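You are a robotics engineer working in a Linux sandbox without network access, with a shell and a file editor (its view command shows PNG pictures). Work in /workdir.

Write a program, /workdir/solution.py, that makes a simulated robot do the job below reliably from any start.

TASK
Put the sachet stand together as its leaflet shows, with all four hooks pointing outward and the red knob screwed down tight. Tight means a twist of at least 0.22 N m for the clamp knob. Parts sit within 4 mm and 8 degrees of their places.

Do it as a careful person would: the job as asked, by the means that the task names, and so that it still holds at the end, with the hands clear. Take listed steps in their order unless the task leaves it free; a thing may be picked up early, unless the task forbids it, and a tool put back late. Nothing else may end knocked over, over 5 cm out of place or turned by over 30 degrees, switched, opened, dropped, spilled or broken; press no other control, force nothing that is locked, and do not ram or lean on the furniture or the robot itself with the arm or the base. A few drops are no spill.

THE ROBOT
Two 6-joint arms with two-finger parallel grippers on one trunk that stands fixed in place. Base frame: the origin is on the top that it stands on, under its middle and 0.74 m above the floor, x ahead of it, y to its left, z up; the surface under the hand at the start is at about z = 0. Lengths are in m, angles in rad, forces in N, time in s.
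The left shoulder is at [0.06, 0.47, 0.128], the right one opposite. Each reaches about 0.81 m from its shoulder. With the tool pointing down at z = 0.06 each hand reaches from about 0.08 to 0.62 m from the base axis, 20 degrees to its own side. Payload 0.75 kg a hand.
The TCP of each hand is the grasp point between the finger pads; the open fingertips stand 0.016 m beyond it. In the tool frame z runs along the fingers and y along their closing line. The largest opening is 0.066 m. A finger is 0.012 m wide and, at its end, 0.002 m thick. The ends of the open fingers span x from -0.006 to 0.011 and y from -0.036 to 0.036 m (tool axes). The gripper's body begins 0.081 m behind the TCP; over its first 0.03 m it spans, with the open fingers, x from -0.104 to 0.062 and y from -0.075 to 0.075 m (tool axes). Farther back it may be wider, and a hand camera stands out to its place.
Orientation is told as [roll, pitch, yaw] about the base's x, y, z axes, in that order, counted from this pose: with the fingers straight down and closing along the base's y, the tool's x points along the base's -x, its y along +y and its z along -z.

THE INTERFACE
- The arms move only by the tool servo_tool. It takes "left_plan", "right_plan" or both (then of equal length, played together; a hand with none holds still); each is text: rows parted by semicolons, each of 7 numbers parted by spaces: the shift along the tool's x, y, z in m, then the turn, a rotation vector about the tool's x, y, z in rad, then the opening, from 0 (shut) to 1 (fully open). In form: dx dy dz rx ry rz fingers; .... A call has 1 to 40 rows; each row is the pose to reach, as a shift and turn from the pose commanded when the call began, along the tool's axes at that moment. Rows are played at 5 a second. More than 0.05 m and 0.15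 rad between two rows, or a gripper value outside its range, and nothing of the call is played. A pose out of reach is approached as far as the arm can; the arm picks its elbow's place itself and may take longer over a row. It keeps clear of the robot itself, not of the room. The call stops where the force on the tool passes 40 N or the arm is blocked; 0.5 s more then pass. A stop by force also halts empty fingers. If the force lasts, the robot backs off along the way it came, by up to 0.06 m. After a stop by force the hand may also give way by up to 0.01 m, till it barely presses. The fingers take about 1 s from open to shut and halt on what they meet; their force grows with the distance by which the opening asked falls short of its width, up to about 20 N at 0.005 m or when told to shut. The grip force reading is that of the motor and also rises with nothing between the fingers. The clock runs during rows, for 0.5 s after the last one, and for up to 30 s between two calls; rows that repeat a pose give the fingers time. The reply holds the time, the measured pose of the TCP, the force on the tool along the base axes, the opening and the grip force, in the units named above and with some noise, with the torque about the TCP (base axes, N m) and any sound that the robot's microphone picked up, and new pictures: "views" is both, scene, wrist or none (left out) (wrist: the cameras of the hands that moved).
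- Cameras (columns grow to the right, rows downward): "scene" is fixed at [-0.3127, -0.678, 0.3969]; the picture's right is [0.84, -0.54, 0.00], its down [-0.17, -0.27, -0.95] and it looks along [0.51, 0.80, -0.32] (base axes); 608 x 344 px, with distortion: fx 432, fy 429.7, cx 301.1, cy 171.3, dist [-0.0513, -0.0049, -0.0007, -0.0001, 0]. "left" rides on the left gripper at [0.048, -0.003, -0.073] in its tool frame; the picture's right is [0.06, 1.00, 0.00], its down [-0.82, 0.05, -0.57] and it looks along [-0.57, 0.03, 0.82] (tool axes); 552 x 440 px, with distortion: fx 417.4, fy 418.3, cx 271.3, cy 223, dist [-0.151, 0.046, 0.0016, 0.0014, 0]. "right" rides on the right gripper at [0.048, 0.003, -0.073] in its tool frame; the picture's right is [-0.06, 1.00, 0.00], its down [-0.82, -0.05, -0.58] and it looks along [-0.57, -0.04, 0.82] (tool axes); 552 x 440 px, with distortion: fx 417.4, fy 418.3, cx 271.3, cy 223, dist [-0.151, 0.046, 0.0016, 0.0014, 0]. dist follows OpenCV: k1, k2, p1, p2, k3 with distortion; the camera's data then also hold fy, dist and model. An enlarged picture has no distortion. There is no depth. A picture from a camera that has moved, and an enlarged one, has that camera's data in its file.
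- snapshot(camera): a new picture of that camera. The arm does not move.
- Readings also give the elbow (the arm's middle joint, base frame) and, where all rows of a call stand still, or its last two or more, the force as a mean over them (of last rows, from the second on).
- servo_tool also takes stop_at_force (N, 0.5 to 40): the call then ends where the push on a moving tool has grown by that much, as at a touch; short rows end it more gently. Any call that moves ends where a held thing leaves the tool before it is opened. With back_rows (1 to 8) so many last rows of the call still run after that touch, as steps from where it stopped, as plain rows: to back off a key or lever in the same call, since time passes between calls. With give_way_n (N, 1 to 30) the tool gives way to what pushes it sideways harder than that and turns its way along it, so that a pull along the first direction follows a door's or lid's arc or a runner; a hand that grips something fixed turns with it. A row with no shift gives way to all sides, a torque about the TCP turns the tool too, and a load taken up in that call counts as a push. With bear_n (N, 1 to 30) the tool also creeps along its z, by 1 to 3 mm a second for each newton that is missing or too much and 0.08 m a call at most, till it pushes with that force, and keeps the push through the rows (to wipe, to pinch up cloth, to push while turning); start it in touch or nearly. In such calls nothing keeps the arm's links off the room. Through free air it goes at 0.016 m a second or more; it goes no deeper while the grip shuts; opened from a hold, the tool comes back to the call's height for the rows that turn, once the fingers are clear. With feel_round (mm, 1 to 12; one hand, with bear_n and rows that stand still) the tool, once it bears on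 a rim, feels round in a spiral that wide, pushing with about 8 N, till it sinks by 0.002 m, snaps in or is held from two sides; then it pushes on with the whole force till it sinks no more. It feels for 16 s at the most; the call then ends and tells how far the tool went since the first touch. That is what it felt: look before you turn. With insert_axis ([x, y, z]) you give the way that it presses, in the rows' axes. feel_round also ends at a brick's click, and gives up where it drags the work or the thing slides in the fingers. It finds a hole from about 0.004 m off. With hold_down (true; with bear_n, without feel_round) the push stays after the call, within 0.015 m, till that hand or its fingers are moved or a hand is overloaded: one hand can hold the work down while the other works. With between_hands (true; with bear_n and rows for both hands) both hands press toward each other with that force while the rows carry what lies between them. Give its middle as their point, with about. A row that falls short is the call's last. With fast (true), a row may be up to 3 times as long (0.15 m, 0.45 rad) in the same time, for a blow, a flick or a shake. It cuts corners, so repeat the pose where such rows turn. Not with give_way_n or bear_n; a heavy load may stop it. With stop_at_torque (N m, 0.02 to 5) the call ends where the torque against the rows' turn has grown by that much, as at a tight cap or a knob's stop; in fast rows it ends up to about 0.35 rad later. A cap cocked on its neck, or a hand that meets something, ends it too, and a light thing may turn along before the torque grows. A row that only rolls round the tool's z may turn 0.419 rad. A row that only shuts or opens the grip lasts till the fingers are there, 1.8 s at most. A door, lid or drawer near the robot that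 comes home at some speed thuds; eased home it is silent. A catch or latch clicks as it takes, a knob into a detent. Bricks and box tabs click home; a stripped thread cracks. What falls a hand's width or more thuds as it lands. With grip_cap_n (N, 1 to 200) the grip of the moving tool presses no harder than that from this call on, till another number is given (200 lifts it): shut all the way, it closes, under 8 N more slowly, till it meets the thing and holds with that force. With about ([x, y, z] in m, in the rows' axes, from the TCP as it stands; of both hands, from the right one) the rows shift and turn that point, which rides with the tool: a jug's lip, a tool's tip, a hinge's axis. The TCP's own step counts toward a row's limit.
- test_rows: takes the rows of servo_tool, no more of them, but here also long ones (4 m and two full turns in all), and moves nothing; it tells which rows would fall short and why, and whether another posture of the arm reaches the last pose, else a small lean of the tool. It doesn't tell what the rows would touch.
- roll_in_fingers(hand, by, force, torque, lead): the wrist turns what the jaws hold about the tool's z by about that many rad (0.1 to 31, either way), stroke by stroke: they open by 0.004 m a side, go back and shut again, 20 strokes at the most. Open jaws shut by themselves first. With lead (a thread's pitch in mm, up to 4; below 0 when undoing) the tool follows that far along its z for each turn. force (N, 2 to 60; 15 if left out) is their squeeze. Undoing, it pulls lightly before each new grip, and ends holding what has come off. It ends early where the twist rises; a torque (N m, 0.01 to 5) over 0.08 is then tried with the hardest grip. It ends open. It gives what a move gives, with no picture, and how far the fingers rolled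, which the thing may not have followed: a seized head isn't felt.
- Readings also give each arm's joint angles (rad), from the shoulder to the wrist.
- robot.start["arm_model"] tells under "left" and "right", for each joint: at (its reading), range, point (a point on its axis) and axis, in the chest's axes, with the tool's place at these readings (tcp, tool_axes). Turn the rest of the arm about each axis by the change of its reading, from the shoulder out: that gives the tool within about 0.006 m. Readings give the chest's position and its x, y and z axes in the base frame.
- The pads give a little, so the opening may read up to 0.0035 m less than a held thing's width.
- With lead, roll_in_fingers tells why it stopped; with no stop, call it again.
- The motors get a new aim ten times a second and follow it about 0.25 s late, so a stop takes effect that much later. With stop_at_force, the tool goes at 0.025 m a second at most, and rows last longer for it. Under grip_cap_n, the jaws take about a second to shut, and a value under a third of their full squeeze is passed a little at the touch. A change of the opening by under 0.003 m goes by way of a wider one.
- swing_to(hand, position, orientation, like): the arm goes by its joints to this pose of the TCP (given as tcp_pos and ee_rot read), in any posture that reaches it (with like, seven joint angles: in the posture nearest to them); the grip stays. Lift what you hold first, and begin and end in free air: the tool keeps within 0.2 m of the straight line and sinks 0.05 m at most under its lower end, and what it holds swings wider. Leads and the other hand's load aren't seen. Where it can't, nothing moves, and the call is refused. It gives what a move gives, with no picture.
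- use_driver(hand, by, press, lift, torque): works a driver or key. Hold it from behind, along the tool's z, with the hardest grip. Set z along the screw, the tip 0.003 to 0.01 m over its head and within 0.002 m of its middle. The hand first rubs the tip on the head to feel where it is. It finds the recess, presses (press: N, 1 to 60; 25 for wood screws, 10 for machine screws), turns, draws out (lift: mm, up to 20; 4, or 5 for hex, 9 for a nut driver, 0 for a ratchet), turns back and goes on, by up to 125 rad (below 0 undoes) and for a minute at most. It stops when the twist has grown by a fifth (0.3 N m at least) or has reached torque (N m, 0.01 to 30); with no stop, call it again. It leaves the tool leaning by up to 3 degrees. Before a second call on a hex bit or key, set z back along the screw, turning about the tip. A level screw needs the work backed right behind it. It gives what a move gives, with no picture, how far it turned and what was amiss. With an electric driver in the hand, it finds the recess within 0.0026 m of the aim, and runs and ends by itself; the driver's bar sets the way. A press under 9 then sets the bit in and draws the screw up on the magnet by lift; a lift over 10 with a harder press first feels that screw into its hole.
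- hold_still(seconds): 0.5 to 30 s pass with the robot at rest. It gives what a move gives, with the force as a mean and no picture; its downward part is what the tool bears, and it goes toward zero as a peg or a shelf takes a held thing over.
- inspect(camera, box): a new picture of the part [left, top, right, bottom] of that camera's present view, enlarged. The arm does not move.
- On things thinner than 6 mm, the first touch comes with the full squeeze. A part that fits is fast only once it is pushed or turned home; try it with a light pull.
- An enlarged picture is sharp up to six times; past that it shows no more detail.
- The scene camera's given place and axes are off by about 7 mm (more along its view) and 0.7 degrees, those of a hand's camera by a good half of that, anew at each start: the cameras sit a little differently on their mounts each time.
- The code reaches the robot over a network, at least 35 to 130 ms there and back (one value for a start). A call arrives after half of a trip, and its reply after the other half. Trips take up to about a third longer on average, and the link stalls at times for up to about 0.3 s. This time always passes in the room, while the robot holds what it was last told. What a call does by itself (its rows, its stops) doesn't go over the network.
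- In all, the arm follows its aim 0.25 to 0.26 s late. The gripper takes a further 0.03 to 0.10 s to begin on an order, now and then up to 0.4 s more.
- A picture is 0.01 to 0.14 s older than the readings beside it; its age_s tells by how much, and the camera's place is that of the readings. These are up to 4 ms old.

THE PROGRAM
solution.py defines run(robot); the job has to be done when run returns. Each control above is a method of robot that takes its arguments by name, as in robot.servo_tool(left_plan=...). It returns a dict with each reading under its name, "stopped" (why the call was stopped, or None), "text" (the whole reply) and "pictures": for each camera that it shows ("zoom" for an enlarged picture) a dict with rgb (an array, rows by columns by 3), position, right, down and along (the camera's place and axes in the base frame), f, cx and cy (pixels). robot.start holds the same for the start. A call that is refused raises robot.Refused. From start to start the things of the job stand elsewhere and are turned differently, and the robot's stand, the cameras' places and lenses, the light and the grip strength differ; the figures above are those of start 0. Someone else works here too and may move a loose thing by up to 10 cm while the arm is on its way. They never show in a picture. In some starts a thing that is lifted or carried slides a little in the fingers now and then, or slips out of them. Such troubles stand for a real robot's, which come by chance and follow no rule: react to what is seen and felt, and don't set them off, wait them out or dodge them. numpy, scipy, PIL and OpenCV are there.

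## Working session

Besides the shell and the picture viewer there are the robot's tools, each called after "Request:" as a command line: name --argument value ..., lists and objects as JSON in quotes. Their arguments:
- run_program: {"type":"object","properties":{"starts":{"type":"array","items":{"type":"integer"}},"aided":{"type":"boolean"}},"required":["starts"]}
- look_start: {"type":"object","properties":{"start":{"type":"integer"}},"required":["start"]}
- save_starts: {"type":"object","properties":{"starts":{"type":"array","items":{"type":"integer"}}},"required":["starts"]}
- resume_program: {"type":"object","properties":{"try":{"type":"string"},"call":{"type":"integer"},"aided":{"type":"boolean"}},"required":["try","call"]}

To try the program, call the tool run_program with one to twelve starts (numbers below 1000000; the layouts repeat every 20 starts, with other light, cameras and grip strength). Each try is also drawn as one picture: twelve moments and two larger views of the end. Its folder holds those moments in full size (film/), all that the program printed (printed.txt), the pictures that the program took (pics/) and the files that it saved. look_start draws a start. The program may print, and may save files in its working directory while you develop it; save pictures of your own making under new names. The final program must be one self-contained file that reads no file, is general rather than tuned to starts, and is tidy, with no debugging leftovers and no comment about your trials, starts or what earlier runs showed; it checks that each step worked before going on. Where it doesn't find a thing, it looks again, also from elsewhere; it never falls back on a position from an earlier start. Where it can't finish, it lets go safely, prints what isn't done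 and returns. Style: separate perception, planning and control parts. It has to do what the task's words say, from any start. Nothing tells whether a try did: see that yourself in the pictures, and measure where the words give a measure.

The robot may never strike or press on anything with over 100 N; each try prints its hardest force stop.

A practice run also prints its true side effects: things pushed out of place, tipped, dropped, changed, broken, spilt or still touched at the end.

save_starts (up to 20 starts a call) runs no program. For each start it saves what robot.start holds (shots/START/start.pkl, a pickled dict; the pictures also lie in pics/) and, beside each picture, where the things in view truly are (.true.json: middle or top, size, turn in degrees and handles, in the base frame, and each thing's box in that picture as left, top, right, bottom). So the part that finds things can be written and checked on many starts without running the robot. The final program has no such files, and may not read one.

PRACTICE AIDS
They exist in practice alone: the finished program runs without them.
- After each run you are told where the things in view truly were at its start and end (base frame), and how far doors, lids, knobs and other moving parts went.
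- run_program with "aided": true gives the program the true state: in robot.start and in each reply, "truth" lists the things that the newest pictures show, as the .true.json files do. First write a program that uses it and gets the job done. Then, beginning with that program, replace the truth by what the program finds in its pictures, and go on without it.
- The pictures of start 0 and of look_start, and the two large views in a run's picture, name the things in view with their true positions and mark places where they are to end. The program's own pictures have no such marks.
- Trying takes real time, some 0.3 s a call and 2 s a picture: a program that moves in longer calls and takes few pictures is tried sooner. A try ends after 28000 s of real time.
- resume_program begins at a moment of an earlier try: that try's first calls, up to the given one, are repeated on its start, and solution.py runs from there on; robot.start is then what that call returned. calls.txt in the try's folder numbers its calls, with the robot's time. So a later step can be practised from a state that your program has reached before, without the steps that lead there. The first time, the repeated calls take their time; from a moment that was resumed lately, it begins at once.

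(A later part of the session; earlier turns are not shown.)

View /workdir/tmp/m0.png

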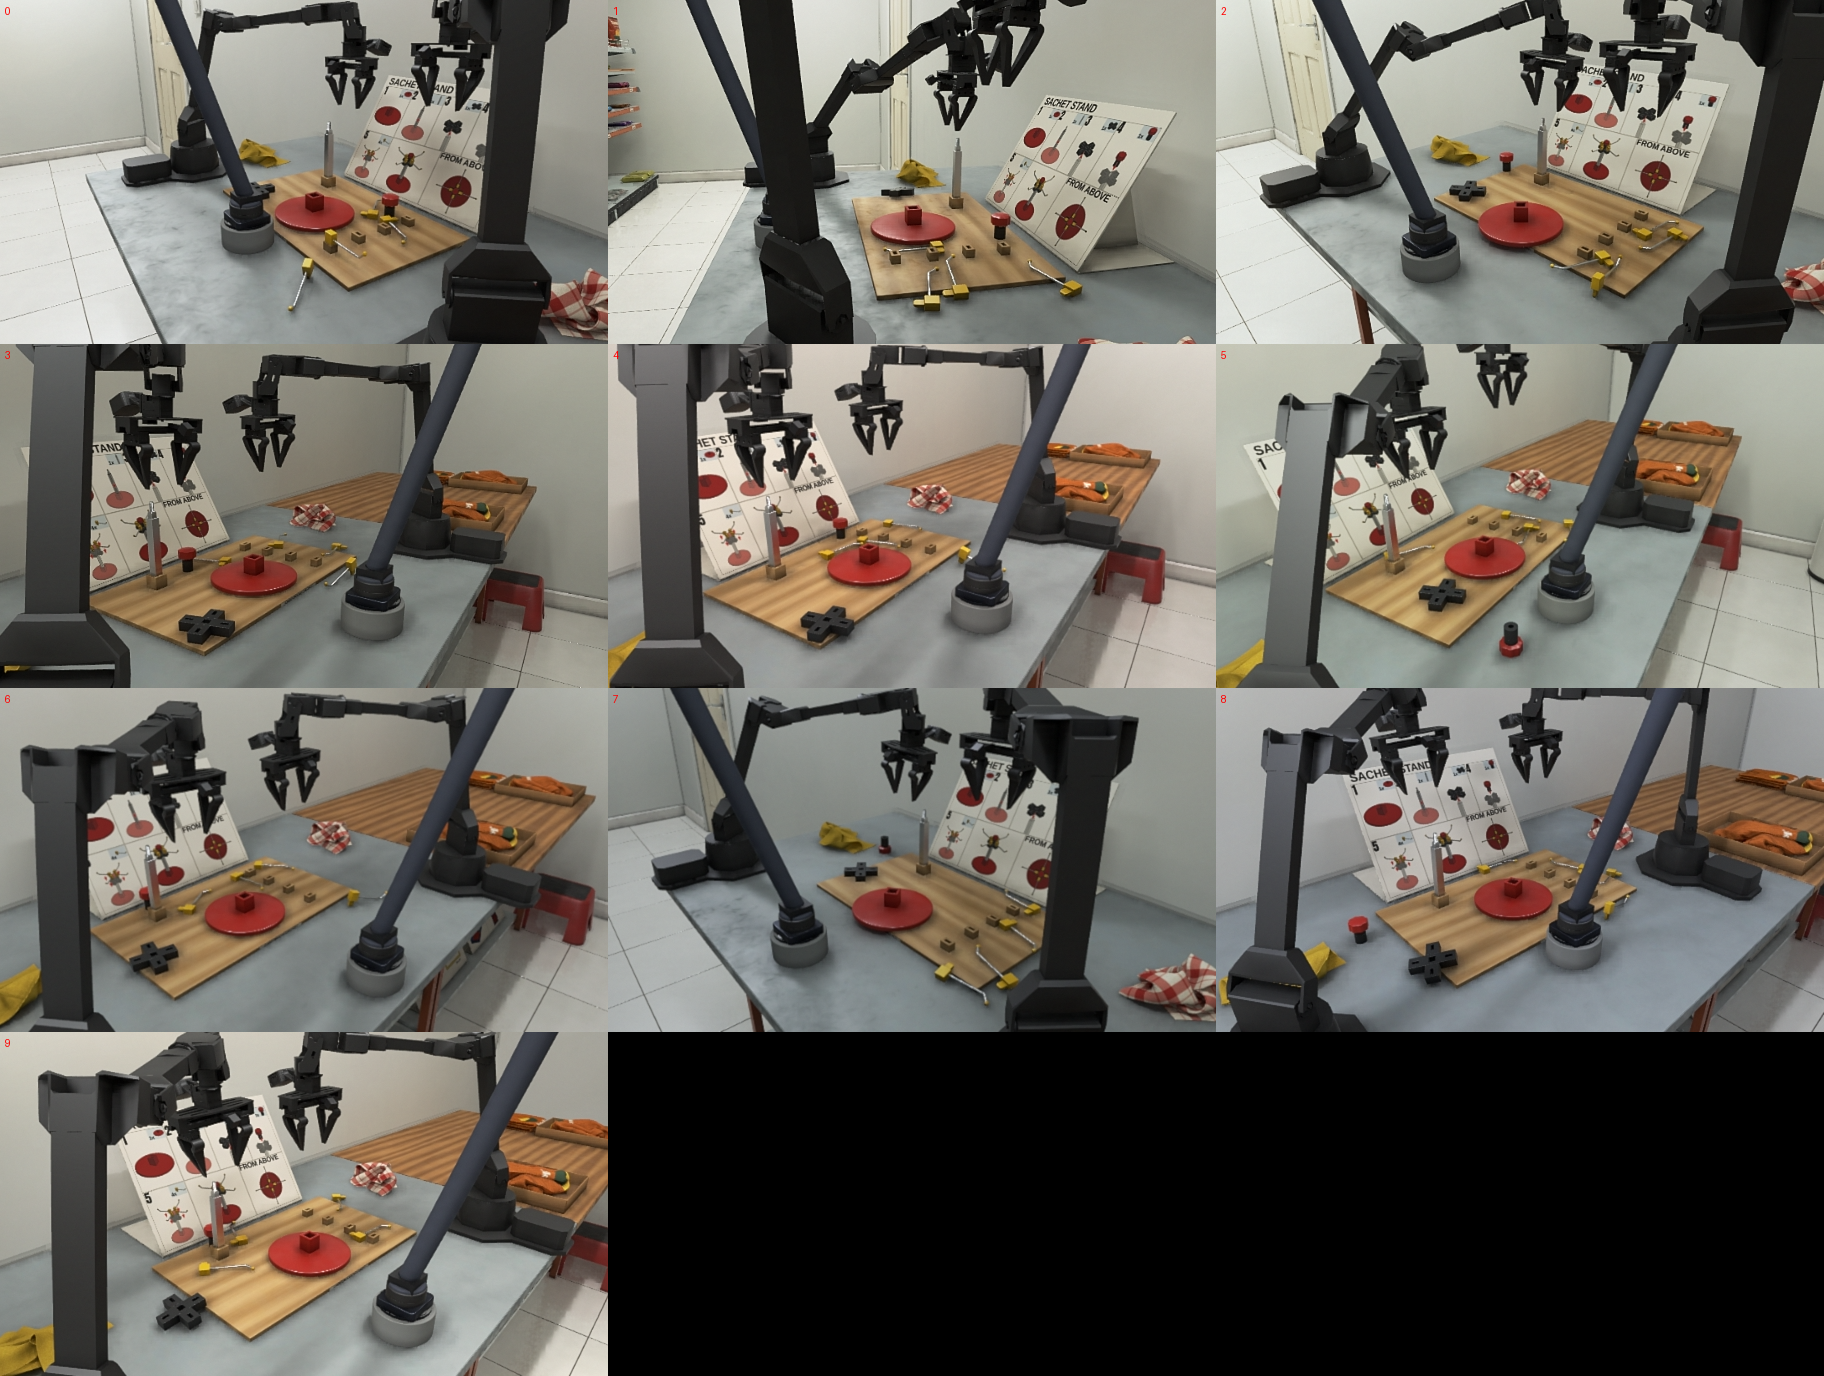

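View /workdir/tmp/m1.png

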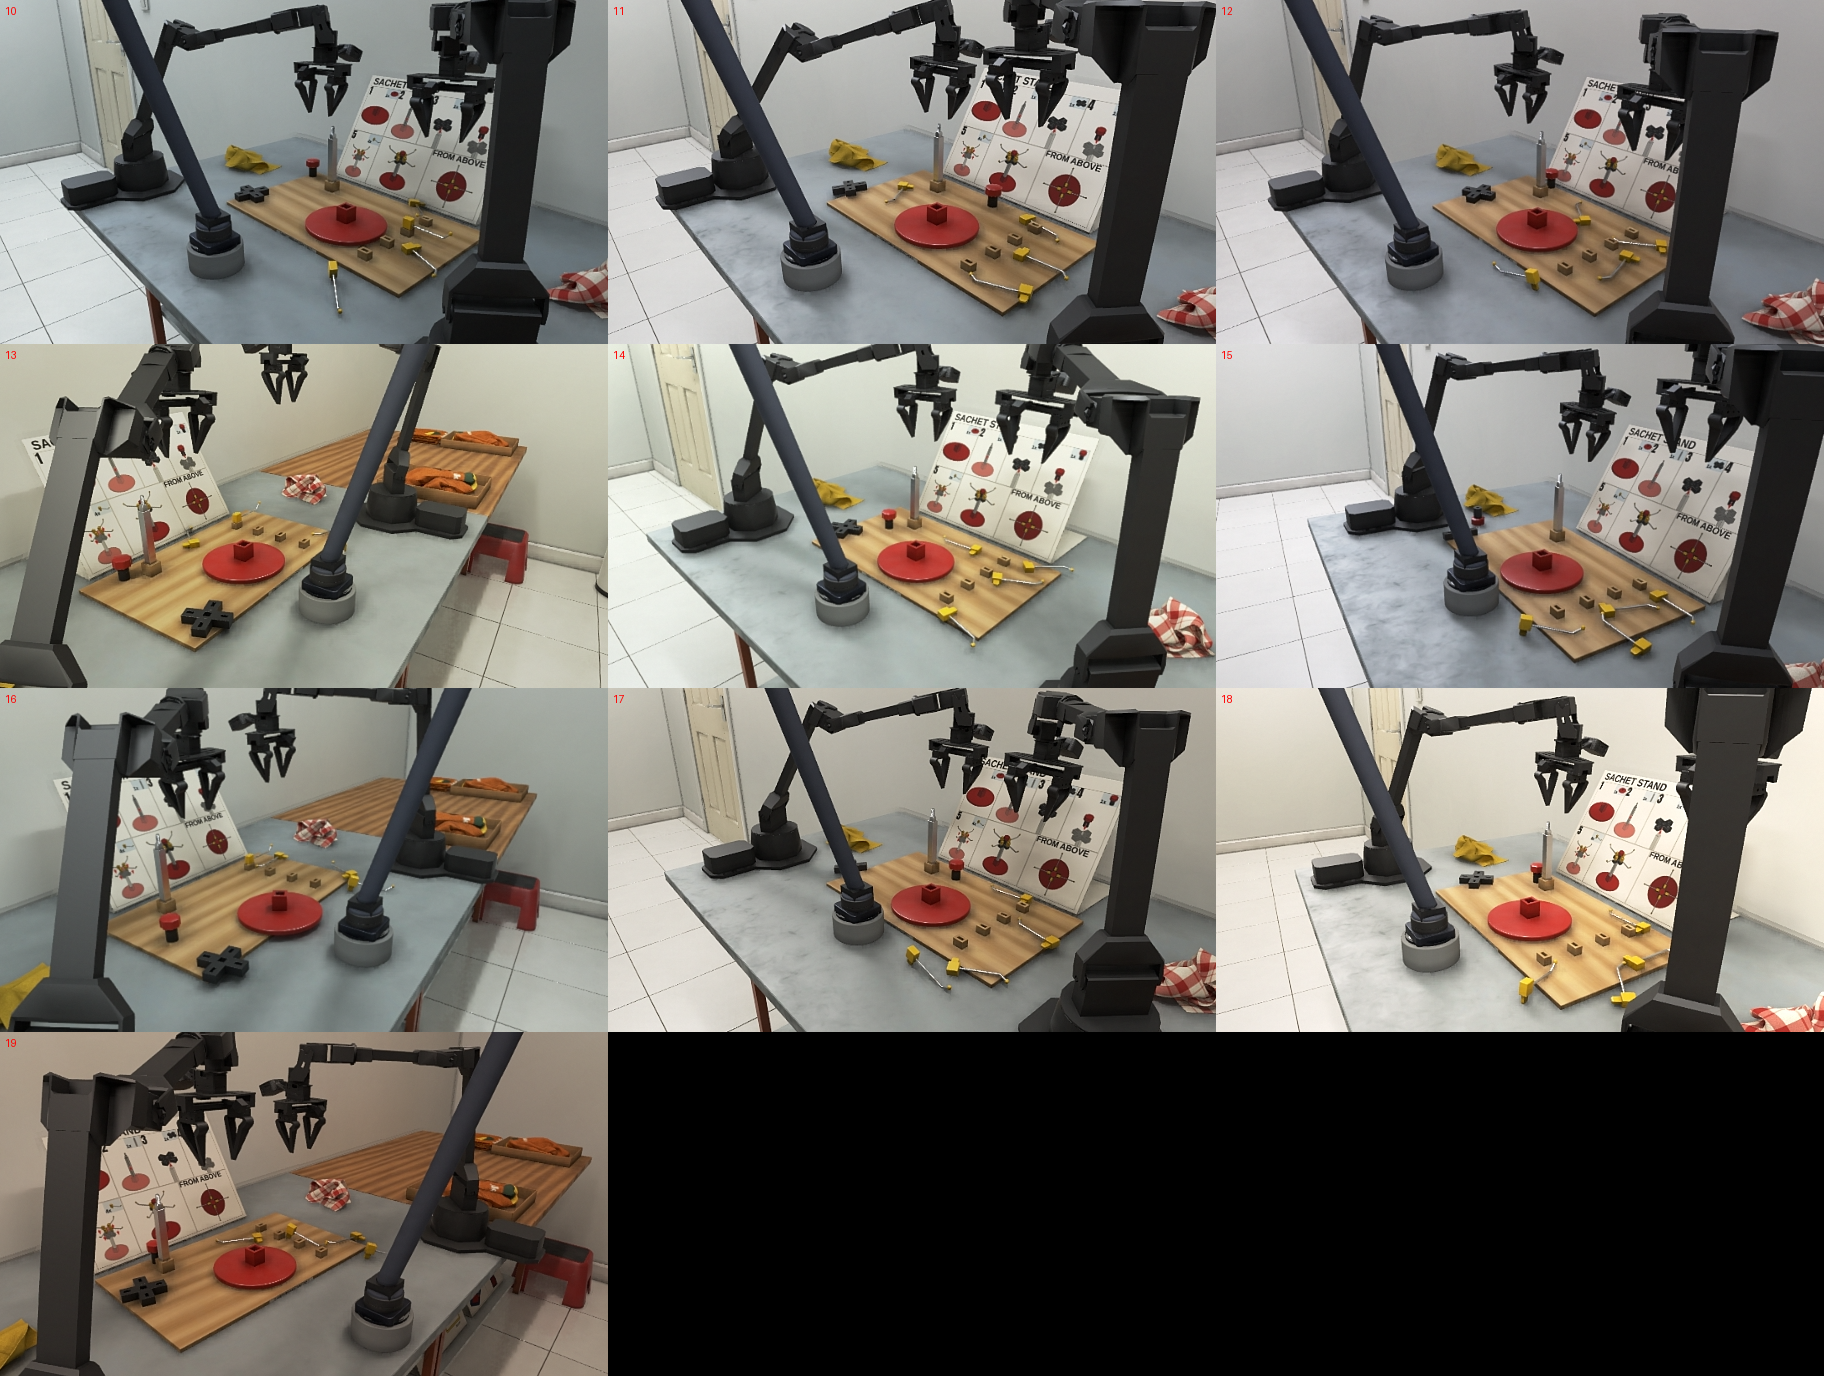

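```bash
cd /workdir; cat > solution.py <<'EOF'
import numpy as np, time
from scipy.spatial.transform import Rotation as Rot
R0=np.diag([-1.,1,-1])
def rot(rpy): return Rot.from_euler('xyz',rpy).as_matrix()@R0
class Arm:
    def __init__(s,robot,side):
        s.r=robot; s.side=side
        s.p=np.array(robot.start[side+'_tcp_pos']); s.R=rot(robot.start[side+'_ee_rot']); s.g=1.0
    def go(s,p,R=None,g=None,views='none',**kw):
        R=s.R if R is None else R; g=s.g if g is None else g
        d=s.R.T@(np.array(p)-s.p); w=Rot.from_matrix(s.R.T@R).as_rotvec()
        n=int(max(1,np.ceil(np.linalg.norm(d)/0.03),np.ceil(np.linalg.norm(w)/0.14)))
        rows=[list(d*k/n)+list(w*k/n)+[g] for k in range(1,n+1)]
        rows+= [rows[-1]]*2
        txt='; '.join(' '.join('%.5f'%v for v in r) for r in rows)
        rep=s.r.servo_tool(**{s.side+'_plan':txt},views=views,**kw)
        s.p=np.array(p,float); s.R=R; s.g=g
        print(s.side,'cmd',np.round(p,4),'got',rep[s.side+'_tcp_pos'],rep[s.side+'_ee_rot'],rep[s.side+'_force'],rep['stopped'])
        return rep
def run(robot):
    print(robot.start.keys())
    print(robot.start.get('truth'))
    L=Arm(robot,'left'); R=Arm(robot,'right')
    rep=L.go([0.25,0.30,0.30],rot([0,0,0]))
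    print(rep['text'])
    R.go([0.25,-0.30,0.30],rot([0,0,0]))
    r=robot.inspect(camera='scene',box=[380,85,580,280]); print(r['text']); print({k:v for k,v in r['pictures']['zoom'].items() if k!='rgb'}, r['pictures']['zoom']['rgb'].shape)
    robot.inspect(camera='scene',box=[400,95,500,175])
    robot.inspect(camera='scene',box=[470,100,570,190])
    robot.inspect(camera='scene',box=[375,160,475,240])
    robot.inspect(camera='scene',box=[290,240,390,320])
    robot.inspect(camera='scene',box=[320,125,380,215])
    robot.inspect(camera='scene',box=[260,180,340,240])
    R.go([0.25,-0.05,0.25],rot([0,-0.3,0]),views='wrist')
    robot.inspect(camera='right',box=[150,100,400,300])
    R.go([0.25,-0.2,0.16],rot([0,0,0]),views='wrist')
    R.go([0.19,-0.23,0.10],rot([0,0,0]),views='wrist')
    L.go([0.24,0.23,0.11],rot([0,0,0]),views='wrist')
    L.go([0.24,0.23,0.11],rot([0,0,0]),g=0,views='wrist')
EOF
```

```text
(no output)
```

Request:
run_program --starts '[1]' --aided true

```text
start 1: the program ran to its end; ended at 17 s after 15 calls; force stops 0; side effects: none; picture: runs/003_start1/film.png
truly, at the start (base frame, m): stand foot middle [0.257, -0.013, 0.033], turned -90.0 degrees; square post middle [0.388, 0.116, 0.092], turned -90.0 degrees; cross hub middle [0.273, 0.246, 0.015], turned 66.0 degrees; display hook middle [0.266, -0.235, 0.016], turned 86.0 degrees; display hook middle [0.417, -0.264, 0.011], turned 113.0 degrees; display hook middle [0.236, -0.13, 0.016], turned -178.0 degrees; display hook middle [0.225, -0.255, 0.012], turned 78.0 degrees; clamp knob middle [0.412, -0.087, 0.033], turned 61.0 degrees; stand kit board middle [0.302, -0.014, 0.017], turned -90.0 degrees; stand leaflet middle [0.579, -0.035, 0.133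], turned -90.0 degrees; red dishcloth middle [0.398, -0.514, 0.019]; yellow duster middle [0.365, 0.435, 0.014]
truly, at the end (base frame, m): stand foot middle [0.257, -0.013, 0.033], turned -90.0 degrees; square post middle [0.388, 0.116, 0.092], turned -90.0 degrees; cross hub middle [0.273, 0.246, 0.015], turned 66.0 degrees; display hook middle [0.266, -0.235, 0.016], turned 86.0 degrees; display hook middle [0.417, -0.264, 0.011], turned 113.0 degrees; display hook middle [0.236, -0.13, 0.016], turned -178.0 degrees; display hook middle [0.225, -0.255, 0.012], turned 78.0 degrees; clamp knob middle [0.412, -0.087, 0.033], turned 61.0 degrees; yellow duster middle [0.365, 0.435, 0.014]; stand kit board middle [0.302, -0.014, 0.017], turned -90.0 degrees; red dishcloth middle [0.398, -0.514, 0.019]; stand leaflet middle [0.579, -0.035, 0.133], turned -90.0 degrees
e': 'stand kit board', 'centre': [0.302, -0.014, 0.017], 'size': [0.5, 0.3, 0.034], 'yaw': -90.0, 'tilt': 0, 'foot_top_z': [0.0, 0.034]}, {'name': 'stand leaflet', 'centre': [0.579, -0.035, 0.133], 'size': [0.42, 0.193, 0.265], 'yaw': -90.0, 'tilt': 0, 'foot_top_z': [0.0, 0.265]}, {'name': 'red dishcloth', 'centre': [0.398, -0.514, 0.019], 'corners': [[0.327, -0.469, 0.009], [0.412, -0.597, 0.002], [0.488, -0.529, 0.008], [0.424, -0.443, 0.006]], 'top_z': 0.063}, {'name': 'yellow duster', 'centre': [0.365, 0.435, 0.014], 'corners': [[0.329, 0.488, 0.017], [0.342, 0.326, 0.001], [0.429, 0.335, 0.004], [0.416, 0.503, 0.007]], 'top_z': 0.05}]
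left cmd [0.25 0.3  0.3 ] got [0.2485, 0.3016, 0.2975] [-0.007, 0.0, 0.005] [5.7, -5.6, 4.9] None
time_s: 3.0
left_tcp_pos: [0.2485, 0.3016, 0.2975]
left_ee_rot: [-0.007, 0.0, 0.005]
left_force: [5.7, -5.6, 4.9]
left_mean force: [4.51, -4.87, 4.08]
left_wrist_torque: [-0.15, -0.18, 0.04]
left_opening: 0.0659
left_finger_force: 0.1
left_joint angles: [0.724, -0.33, 0.0, 1.677, 0.005, 1.789, 0.73]
left_elbow: [0.0288, 0.4951, 0.4301]
right_tcp_pos: [0.309, -0.2826, 0.324]
right_ee_rot: [-0.007, 0.007, 0.0]
right_force: [-1.6, -0.9, -3.1]
right_mean force: [-1.73, -1.53, -2.98]
right_wrist_torque: [0.13, -0.15, 0.03]
right_opening: 0.0663
right_finger_force: 0.1
right_joint angles: [0.646, -0.105, 0.0, 1.368, 0.0, 1.888, 0.644]
right_elbow: [0.0799, -0.4533, 0.432]
left joints allow a turn about the tool's z of: [3.665, -2.269]
chest position: [-0.0001, 0.0001, 0.1279]
chest axes: [[1.0, 0.0, 0.0], [0.0, 1.0, 0.0], [0.0, 0.0, 1.0]]
right cmd [ 0.25 -0.3   0.3 ] got [0.2522, -0.298, 0.298] [-0.009, 0.01, 0.0] [7.0, 5.0, 6.0] None
1.72 times; it has an f, cx and cy of its own
{'position': array([ 0.0772, -0.844 ,  0.331 ]), 'right': array([ 0.9767, -0.2145,  0.    ]), 'down': array([-0.048 , -0.2187, -0.9746]), 'along': array([ 0.2091,  0.9519, -0.2239]), 'f': 766.9, 'cx': 58.0, 'cy': 152.5, 'age_s': 0.042} (346, 608, 3)
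right cmd [ 0.25 -0.05  0.25] got [0.2502, -0.0518, 0.2487] [-0.004, -0.302, 0.003] [-3.6, -10.8, -6.3] None
right cmd [ 0.25 -0.2   0.16] got [0.2506, -0.1987, 0.1538] [-0.018, 0.007, 0.0] [5.1, 8.8, 1.1] None
right cmd [ 0.19 -0.23  0.1 ] got [0.1928, -0.2303, 0.0961] [-0.014, 0.003, 0.0] [5.7, 7.3, 0.5] None
left cmd [0.24 0.23 0.11] got [0.2418, 0.2284, 0.1159] [-0.019, -0.01, 0.004] [2.1, -0.5, 3.6] None
left cmd [0.24 0.23 0.11] got [0.2416, 0.2289, 0.1146] [-0.016, -0.012, 0.004] [-1.4, 2.9, 0.7] None
```

```bash
cd /workdir; ls runs/003_start1 runs/003_start1/*/; cat runs/003_start1/calls.txt | cut -c1-200; head -c 1500 runs/003_start1/printed.txt
```

```text
runs/003_start1:
calls.txt
film
film.png
pics
printed.txt
solution.py

runs/003_start1/film/:
00_0s.png
01_0s.png
02_5s.png
03_5s.png
04_5s.png
05_11s.png
06_11s.png
07_17s.png
08_17s.png
09_17s.png
10_17s.png
11_17s.png

runs/003_start1/pics/:
000_left.json
000_left.png
000_right.json
000_right.png
000_scene.json
000_scene.png
003_zoom.json
003_zoom.png
004_zoom.json
004_zoom.png
005_zoom.json
005_zoom.png
006_zoom.json
006_zoom.png
008_zoom.json
008_zoom.png
009_zoom.json
009_zoom.png
010_zoom.json
010_zoom.png
011_right.json
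011_right.png
012_zoom.json
012_zoom.png
013_right.json
013_right.png
015_right.json
015_right.png
016_left.json
016_left.png
017_left.json
017_left.png
1 3.0 s servo_tool
2 4.7 s servo_tool
3 4.7 s inspect
4 4.8 s inspect
5 5.0 s inspect
6 5.1 s inspect
7 5.2 s inspect
8 5.3 s inspect
9 5.4 s inspect
10 8.2 s servo_tool
11 8.3 s inspect
12 10.5 s servo_tool
13 12.1 s servo_tool
14 14.5 s servo_tool
15 16.6 s servo_tool
dict_keys(['stopped', 'text', 'time_s', 'left_tcp_pos', 'left_ee_rot', 'left_force', 'left_wrist_torque', 'left_opening', 'left_finger_force', 'left_joint angles', 'left_elbow', 'right_tcp_pos', 'right_ee_rot', 'right_force', 'right_wrist_torque', 'right_opening', 'right_finger_force', 'right_joint angles', 'right_elbow', 'chest position', 'chest axes', 'truth', 'pictures', 'arm_model'])
[{'name': 'stand foot', 'centre': [0.257, -0.013, 0.033], 'size': [0.17, 0.17, 0.048], 'yaw': -90.0, 'tilt': 0, 'foot_top_z': [0.009, 0.057]}, {'name': 'square post', 'centre': [0.388, 0.116, 0.092], 'size': [0.016, 0.016, 0.165], 'yaw': -90.0, 'tilt': 0, 'foot_top_z': [0.009, 0.174]}, {'name': 'cross hub', 'centre': [0.273, 0.246, 0.015], 'size': [0.082, 0.082, 0.016], 'yaw': 66.0, 'tilt': 10, 'foot_top_z': [-0.002, 0.033]}, {'name': 'display hook', 'centre': [0.266, -0.235, 0.016], 'size': [0.103, 0.014, 0.037], 'yaw': 86.0, 'tilt': 90, 'foot_top_z': [0.0, 0.033]}, {'name': 'display hook', 'centre': [0.417, -0.264, 0.011], 'size': [0.103, 0.014, 0.037], 'yaw': 113.0, 'tilt': 90, 'foot_top_z': [0.0, 0.022]}, {'name': 'display hook', 'centre': [0.236, -0.13, 0.016], 'size': [0.103, 0.014, 0.037], 'yaw': -178.0, 'tilt': 90, 'foot_top_z': [0.009, 0.023]}, {'name': 'display hook', 'centre': [0.225, -0.255, 0.012], 'size': [0.103, 0.014, 0.037], 'yaw': 78.0, 'tilt': 90, 'foot_top_z':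 [0.0, 0.023]}, {'name': 'clamp knob', 'centre': [0.412, -0.087, 0.033], 'size': [0.035, 0.035, 0.047], 'yaw': 61.0
```

View /workdir/runs/003_start1/film.png

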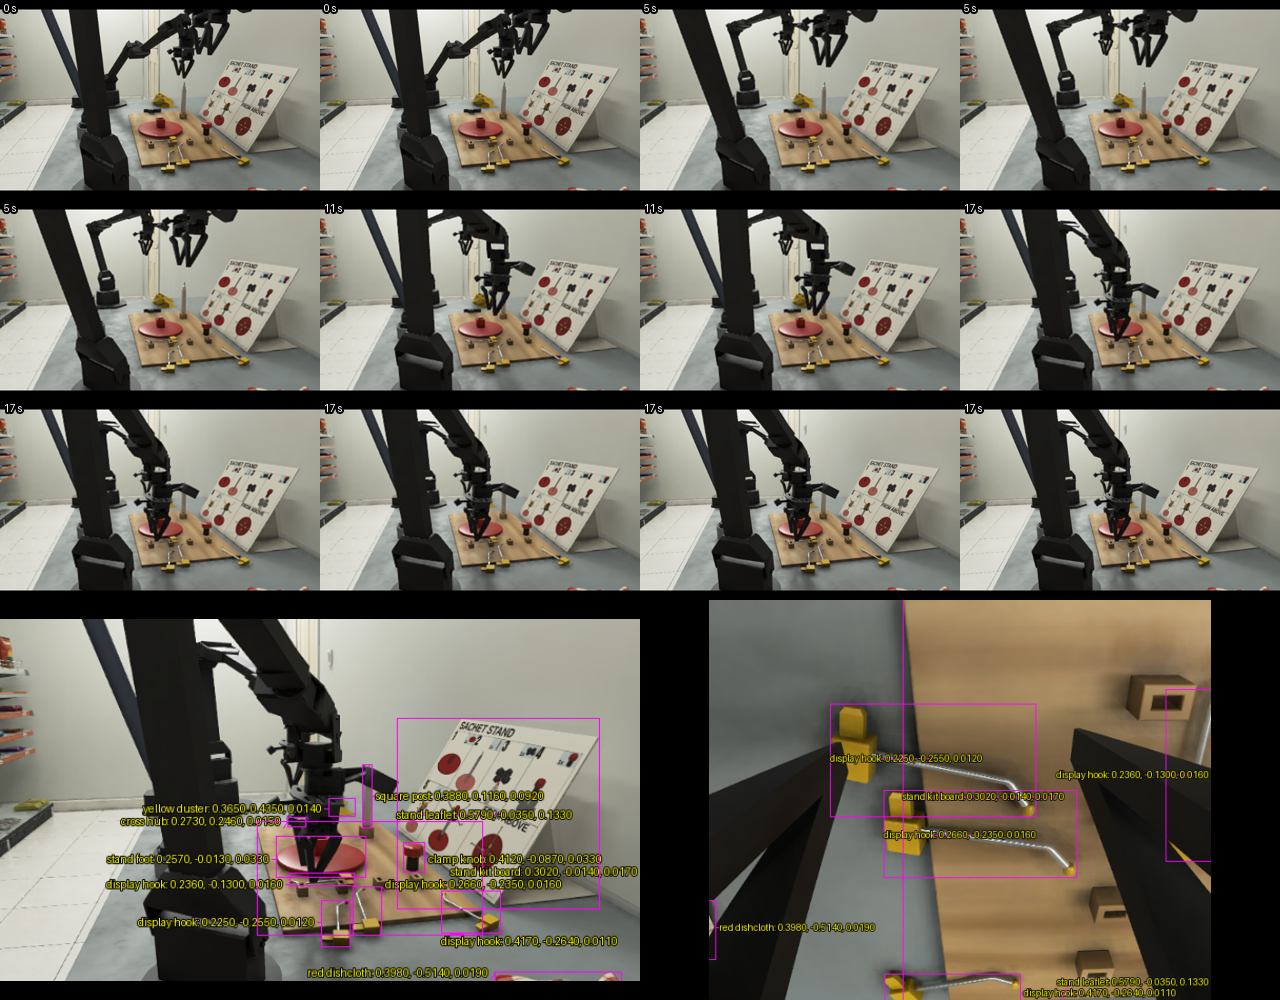

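```bash
cd /workdir; cat > dev/mont.py <<'EOF'
import sys
from PIL import Image,ImageDraw
def mont(files,out,cols=3,scale=1.0):
    ims=[Image.open(f).convert('RGB') for f in files]
    ims=[i.resize((int(i.width*scale),int(i.height*scale)),Image.LANCZOS) for i in ims]
    w=max(i.width for i in ims);h=max(i.height for i in ims)
    W=Image.new('RGB',(w*cols,h*((len(ims)+cols-1)//cols)))
    for k,(i,f) in enumerate(zip(ims,files)):
        ImageDraw.Draw(i).text((4,4),f.split('/')[-1],fill='magenta')
        W.paste(i,((k%cols)*w,(k//cols)*h))
    W.save(out)
if __name__=='__main__':
    mont(sys.argv[4:],sys.argv[1],int(sys.argv[2]),float(sys.argv[3]))
EOF
python3 dev/mont.py tmp/a.png 3 1 runs/003_start1/pics/0{03,04,05,06,08,09,10}_zoom.png;  python3 dev/mont.py tmp/b.png 3 1 runs/003_start1/pics/01[1-7]*.png
```

```text
(no output)
```

View /workdir/tmp/a.png

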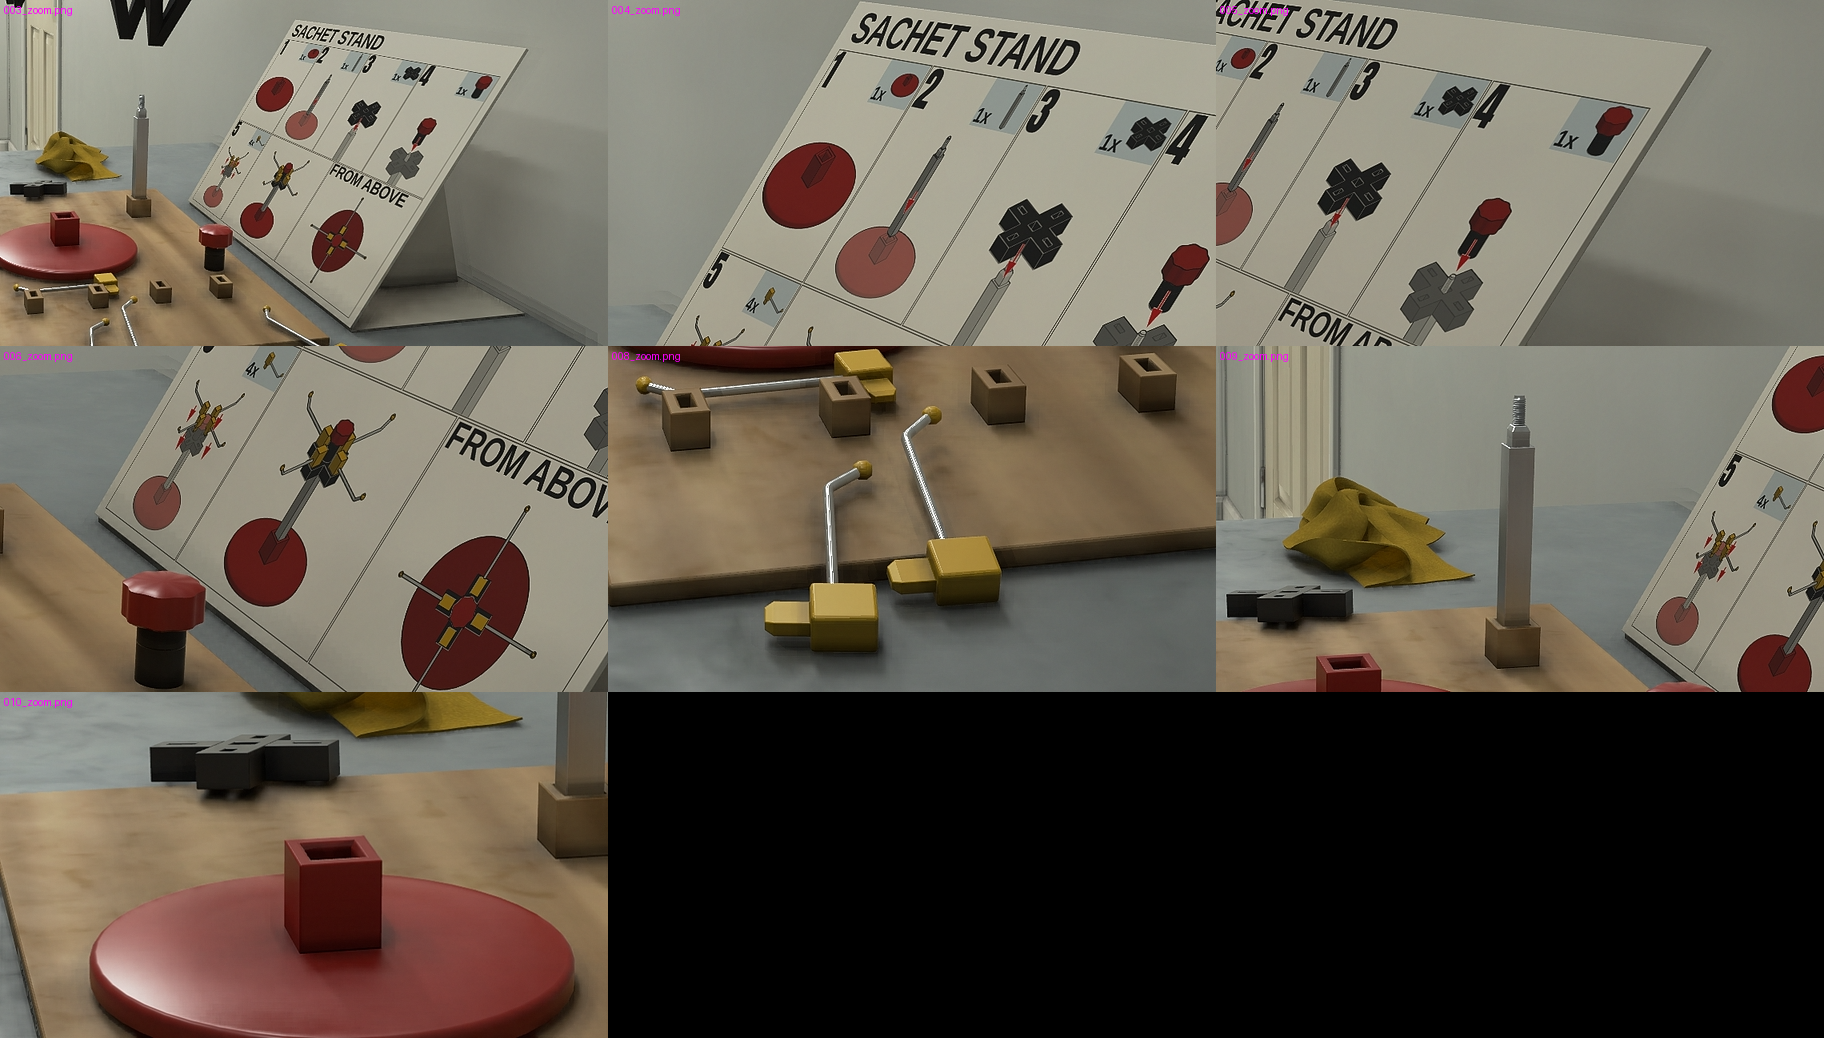

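View /workdir/tmp/b.png

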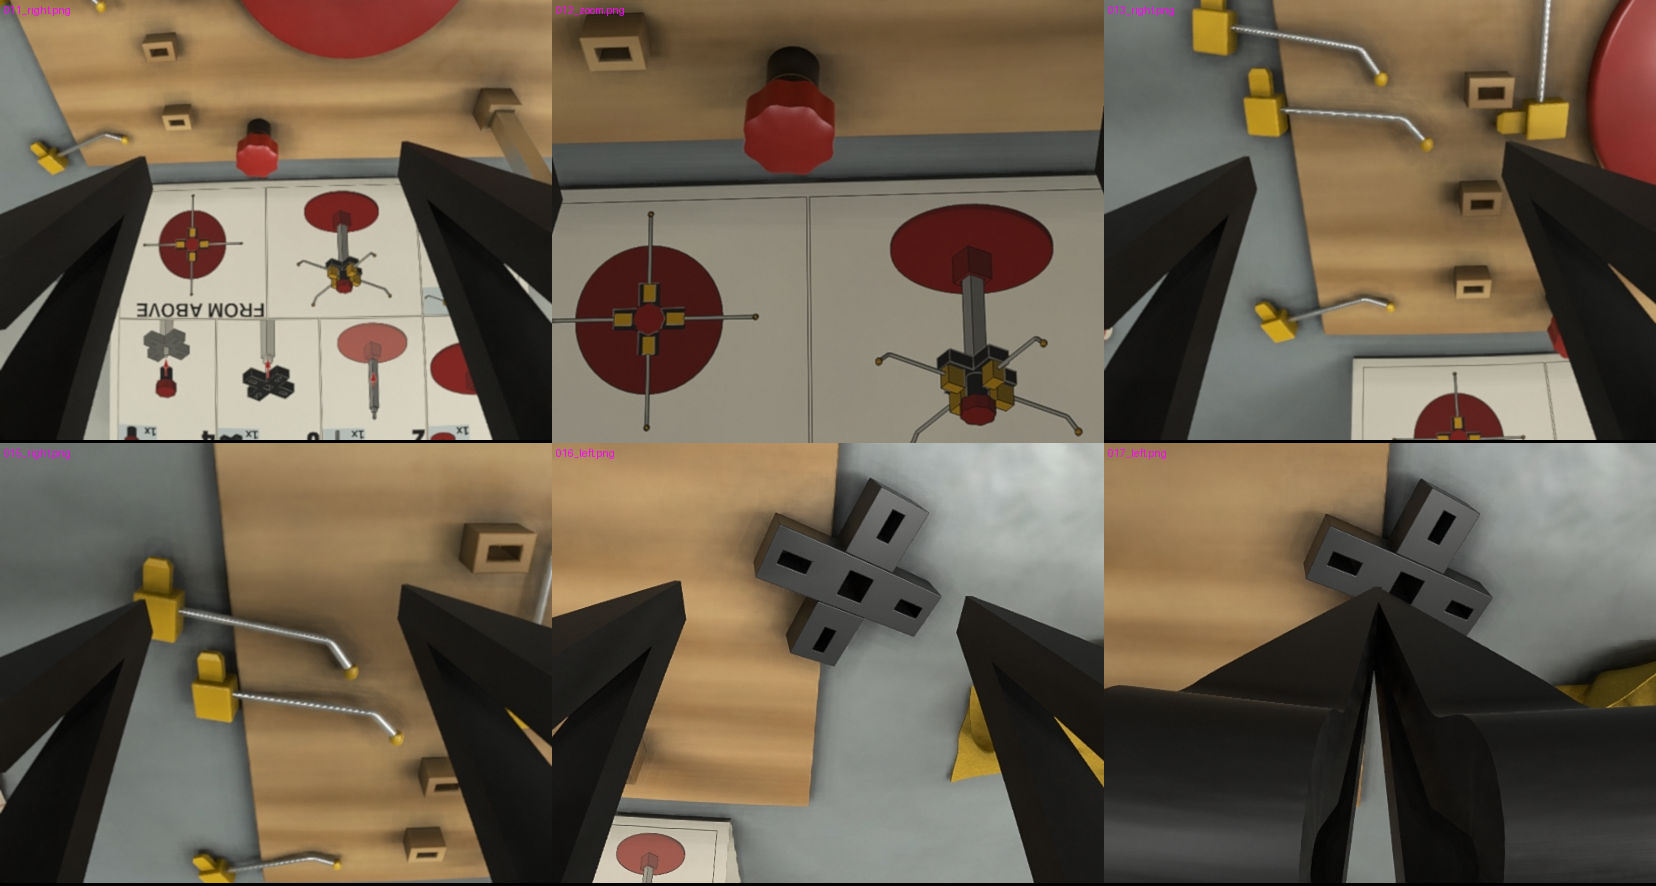

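```bash
cd /workdir
cat > dev/base.py <<'EOF'
import numpy as np, time, pickle
from scipy.spatial.transform import Rotation as Rot
R0=np.diag([-1.,1,-1])
def rot(rpy): return Rot.from_euler('xyz',rpy).as_matrix()@R0
LOG=[]
class Arm:
    def __init__(s,robot,side):
        s.r=robot; s.side=side; s.rep=robot.start
        s.p=np.array(robot.start[side+'_tcp_pos']); s.R=rot(robot.start[side+'_ee_rot']); s.g=1.0
    def rows(s,poses,views='none',tag='',**kw):
        rows=[list(s.R.T@(np.array(p)-s.p))+list(Rot.from_matrix(s.R.T@R).as_rotvec())+[g] for p,R,g in poses]
        txt='; '.join(' '.join('%.5f'%v for v in r) for r in rows)
        t=time.time()
        rep=s.r.servo_tool(**{s.side+'_plan':txt},views=views,**kw)
        s.p,s.R,s.g=poses[-1]; s.p=np.array(s.p,float); s.rep=rep
        LOG.append(dict(side=s.side,p=s.p,R=s.R,g=s.g,rep=rep,tag=tag))
        print(s.side,tag,'cmd',np.round(s.p,4),'err',np.round((rep[s.side+'_tcp_pos']-s.p)*1e3,1),np.round(np.degrees(Rot.from_matrix(rot(rep[s.side+'_ee_rot'])@s.R.T).as_rotvec()),1),rep[s.side+'_force'],rep['stopped'],'%.1fs'%(time.time()-t))
        return rep
    def go(s,p,R=None,g=None,hold=1,step=0.035,**kw):
        R=s.R if R is None else R; g=s.g if g is None else g
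        d=np.array(p)-s.p; w=Rot.from_matrix(s.R.T@R).as_rotvec()
        n=int(max(1,np.ceil(np.linalg.norm(d)/step),np.ceil(np.linalg.norm(w)/0.14)))
        poses=[(s.p+d*k/n,s.R@Rot.from_rotvec(w*k/n).as_matrix(),g) for k in range(1,n+1)]
        return s.rows(poses+[poses[-1]]*hold,**kw)
    def zoom(s,box,tag=''):
        rep=s.r.inspect(camera=s.side,box=box)
        LOG.append(dict(side=s.side,p=s.p,R=s.R,g=s.g,rep=rep,tag=tag)); return rep
    def look(s,P,d,yaw,pitch=0,tag='',zoom=None,up=0.25):
        R=rot([0,np.radians(pitch),np.radians(yaw)])
        a=np.arctan2(.57,.82)-up
        q=np.array([.048,0,-.073])+d*np.array([-np.sin(a),0,np.cos(a)])
        rep=s.go(np.array(P)-R@q,R,views='wrist',tag=tag)
        if zoom: s.zoom(zoom,tag+'_z')
        return rep
def dump(robot): pickle.dump(dict(start=robot.start,log=LOG),open('log.pkl','wb'))
def truth(rep,name): return [t for t in rep['truth'] if t['name']==name]
EOF
cat dev/base.py > solution.py; cat >> solution.py <<'EOF'
def run(robot):
    t0=time.time()
    L=Arm(robot,'left'); R=Arm(robot,'right')
    try:
        R.go([0.25,-0.3,0.3])
        L.go([0.25,0.2,0.3])
        L.look([0.3,0.12,0],0.38,-45,25,'survey',up=0.1)
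        L.look([0.2,0.2,0],0.38,0,25,'survey',up=0.1)
        hub=[0.22,0.195,0.025]
        Z=[146,20,396,220]
        for y,p in [(-90,20),(-20,-15),(60,0),(-130,-15)]:
            L.look(hub,0.16,y,p,'hub',Z)
        L.go([0.25,0.25,0.2],rot([0,0,-.5]))
        knob=[0.428,0.201,0.035]
        L.look(knob,0.18,-10,-35,'knob',[196,40,346,180])
        L.look(knob,0.17,-70,10,'knob',[196,40,346,180])
        L.go([0.33,0.15,0.24],rot([0,0,-.5]))
        top=[0.394,0.095,0.155]
        L.look(top,0.14,0,-50,'posttop',[196,40,346,180])
        L.look(top,0.14,-45,-50,'posttop',[196,40,346,180])
        L.go([0.33,0.15,0.24],rot([0,0,-.5]))
        L.look(top,0.14,-60,0,'posttop',[196,40,346,180])
        L.go([0.3,0.2,0.24],rot([0,0,-.5]))
        L.look([0.394,0.095,0.08],0.25,-45,-35,'post',up=0.1)
        L.go([0.25,0.3,0.3],rot([0,0,-.5]))
        R.look([0.3,-0.15,0],0.38,45,25,'survey',up=0.1)
        R.look([0.2,-0.2,0],0.38,0,25,'survey',up=0.1)
        foot=[0.269,-0.068,0.045]
        R.look(foot,0.17,60,15,'foot',Z)
        R.look(foot,0.2,45,-40,'foot',Z)
        R.look(foot,0.3,100,-10,'foot')
        R.go([0.3,-0.25,0.2])
        h=[0.334,-0.2,0.03]
        R.look(h,0.18,0,-35,'hookholder',Z)
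        R.look(h,0.18,60,-25,'hookholder',Z)
        R.look(h,0.17,150,0,'hookholder',Z)
        h=[0.271,-0.25,0.016]
        R.look(h,0.16,150,20,'hook',Z)
        R.look(h,0.16,60,15,'hook',Z)
        R.look(h,0.16,-30,-20,'hook',Z)
        R.go([0.25,-0.15,0.2],rot([0,0,0]))
        for g in (1,0.7,0.4,0.2,0.0):
            R.go([0.25,-0.05,0.26],rot([0,-.6,0]),g=g,hold=5,views='wrist',tag='fingers')
    finally:
        dump(robot); print('time',time.time()-t0)
EOF
```

```text
(no output)
```

Request:
run_program --starts '[10]' --aided true

```text
start 10: the program ran to its end; ended at 81 s after 54 calls; force stops 0; side effects: none; picture: runs/004_start10/film.png
truly, at the start (base frame, m): stand foot middle [0.269, -0.068, 0.033], turned 0.0 degrees; square post middle [0.394, 0.095, 0.092], turned -90.0 degrees; cross hub middle [0.22, 0.195, 0.017], turned 81.0 degrees; display hook middle [0.271, -0.259, 0.016], turned -111.0 degrees; display hook middle [0.091, -0.211, 0.007], turned -129.0 degrees; display hook middle [0.334, -0.218, 0.029], turned -90.0 degrees; display hook middle [0.439, -0.136, 0.019], turned -135.0 degrees; clamp knob middle [0.428, 0.201, 0.033], turned 100.0 degrees; stand kit board middle [0.309, -0.035, 0.017], turned -90.0 degrees; stand leaflet middle [0.579, -0.035, 0.133], turned -90.0 degrees; red dishcloth middle [0.398, -0.514, 0.019]; yellow duster middle [0.365, 0.435, 0.014]
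truly, at the end (base frame, m): stand foot middle [0.269, -0.068, 0.033], turned 0.0 degrees; square post middle [0.394, 0.095, 0.092], turned -90.0 degrees; cross hub middle [0.22, 0.195, 0.017], turned 81.0 degrees; display hook middle [0.271, -0.259, 0.016], turned -111.0 degrees; display hook middle [0.091, -0.211, 0.007], turned -129.0 degrees; display hook middle [0.334, -0.218, 0.029], turned -90.0 degrees; display hook middle [0.439, -0.136, 0.019], turned -135.0 degrees; clamp knob middle [0.428, 0.201, 0.033], turned 100.0 degrees; stand kit board middle [0.309, -0.035, 0.017], turned -90.0 degrees; stand leaflet middle [0.579, -0.035, 0.133], turned -90.0 degrees
0.15 0.24] err [-75.6 138.5 -34.8] [-34.2  27.5 123.5] [6.4, -4.7, 3.9] None 0.9s
left posttop cmd [0.3935 0.0959 0.2132] err [-124.9  248.6  -68.2] [-35.8  27.3 123.1] [-1.3, -0.5, 5.0] None 1.4s
left  cmd [0.3  0.2  0.24] err [-72.5  43.2 -10.9] [-35.3  27.9 123.4] [-3.3, 4.3, -6.2] None 0.8s
left post cmd [0.2924 0.1966 0.157 ] err [-36.    1.2  10.2] [-35.2  27.9 123.4] [-3.8, 8.9, -4.0] None 1.7s
left  cmd [0.25 0.3  0.3 ] err [ -87.8 -115.9    9.6] [-33.8  25.7 123.7] [1.7, -0.3, -4.3] None 0.8s
right survey cmd [ 0.2899 -0.1601  0.2926] err [ -8.7 -28.9   2.8] [ 2.  -5.1 -8.7] [-6.5, -9.2, -8.1] None 1.6s
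right survey cmd [ 0.1857 -0.2     0.2926] err [ -9.9 -10.5 -12.7] [ 1.1 -4.6 -8.2] [5.7, 6.8, 5.8] None 1.4s
right foot cmd [ 0.2746 -0.0583  0.1313] err [ 18.4 -23.1   5.4] [ 1.6 -4.7 -8.7] [-6.3, -11.1, -1.9] None 1.7s
right foot cmd [ 0.2051 -0.1319  0.1185] err [13.3 -9.5 -7.1] [ 1.3 -4.9 -8.6] [1.1, 8.1, -0.5] None 1.7s
right foot cmd [ 0.285  -0.1588  0.24  ] err [ -7.2 -26.9   1.7] [ 2.  -4.6 -8.6] [-6.2, -5.5, -6.1] None 1.9s
right  cmd [ 0.3  -0.25  0.2 ] err [-12.3 -23.4  -3.6] [ 1.7 -4.1 -8.5] [5.6, 5.2, 3.0] None 0.6s
right hookholder cmd [ 0.2669 -0.2     0.0997] err [  1.  -20.1  -0.4] [ 2.  -4.8 -8.3] [-1.1, -8.2, -0.1] None 2.2s
right hookholder cmd [ 0.307  -0.2468  0.1103] err [ -8.4 -24.9  -6.6] [ 1.5 -3.9 -8.3] [-1.4, 0.2, -6.6] None 2.0s
right hookholder cmd [ 0.3439 -0.2057  0.1163] err [ -2.8 -30.9   4.5] [ 2.4 -4.7 -8.9] [-6.1, -5.7, -2.3] None 2.2s
right hook cmd [ 0.2547 -0.2406  0.091 ] err [ -1.1 -12.8  -4.6] [ 1.7 -4.3 -8.2] [4.2, 6.5, -1.3] None 1.2s
right hook cmd [ 0.2771 -0.2394  0.0923] err [ -4.8 -19.6  -1.5] [ 1.9 -4.8 -7.8] [-2.8, -2.7, -0.2] None 2.2s
right hook cmd [ 0.2417 -0.2331  0.0855] err [ -0.2 -11.8  -2.1] [ 2.6 -4.9 -8.2] [-0.9, -2.1, 2.0] None 2.1s
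right  cmd [ 0.25 -0.15  0.2 ] err [ -0.5 -21.1   0.8] [ 2.  -5.1 -8.2] [-3.8, -7.7, -3.8] None 0.8s
right fingers cmd [ 0.25 -0.05  0.26] err [ 10.  -22.5   1.4] [ 1.8 -4.7 -8.4] [-1.2, -10.0, -4.8] None 1.9s
right fingers cmd [ 0.25 -0.05  0.26] err [ 10.  -22.3   1.7] [ 1.8 -4.8 -8.4] [-0.3, -6.5, -1.5] None 1.5s
right fingers cmd [ 0.25 -0.05  0.26] err [ 10.3 -22.    2. ] [ 1.9 -4.8 -8.3] [-0.8, -6.7, -2.5] None 1.5s
right fingers cmd [ 0.25 -0.05  0.26] err [ 10.4 -21.9   2.2] [ 1.9 -4.9 -8.4] [-0.2, -3.3, -0.3] None 1.5s
right fingers cmd [ 0.25 -0.05  0.26] err [ 10.  -21.6   2.1] [ 1.9 -5.  -8.4] [0.1, -0.8, 0.7] None 1.5s
time 65.35918378829956
```

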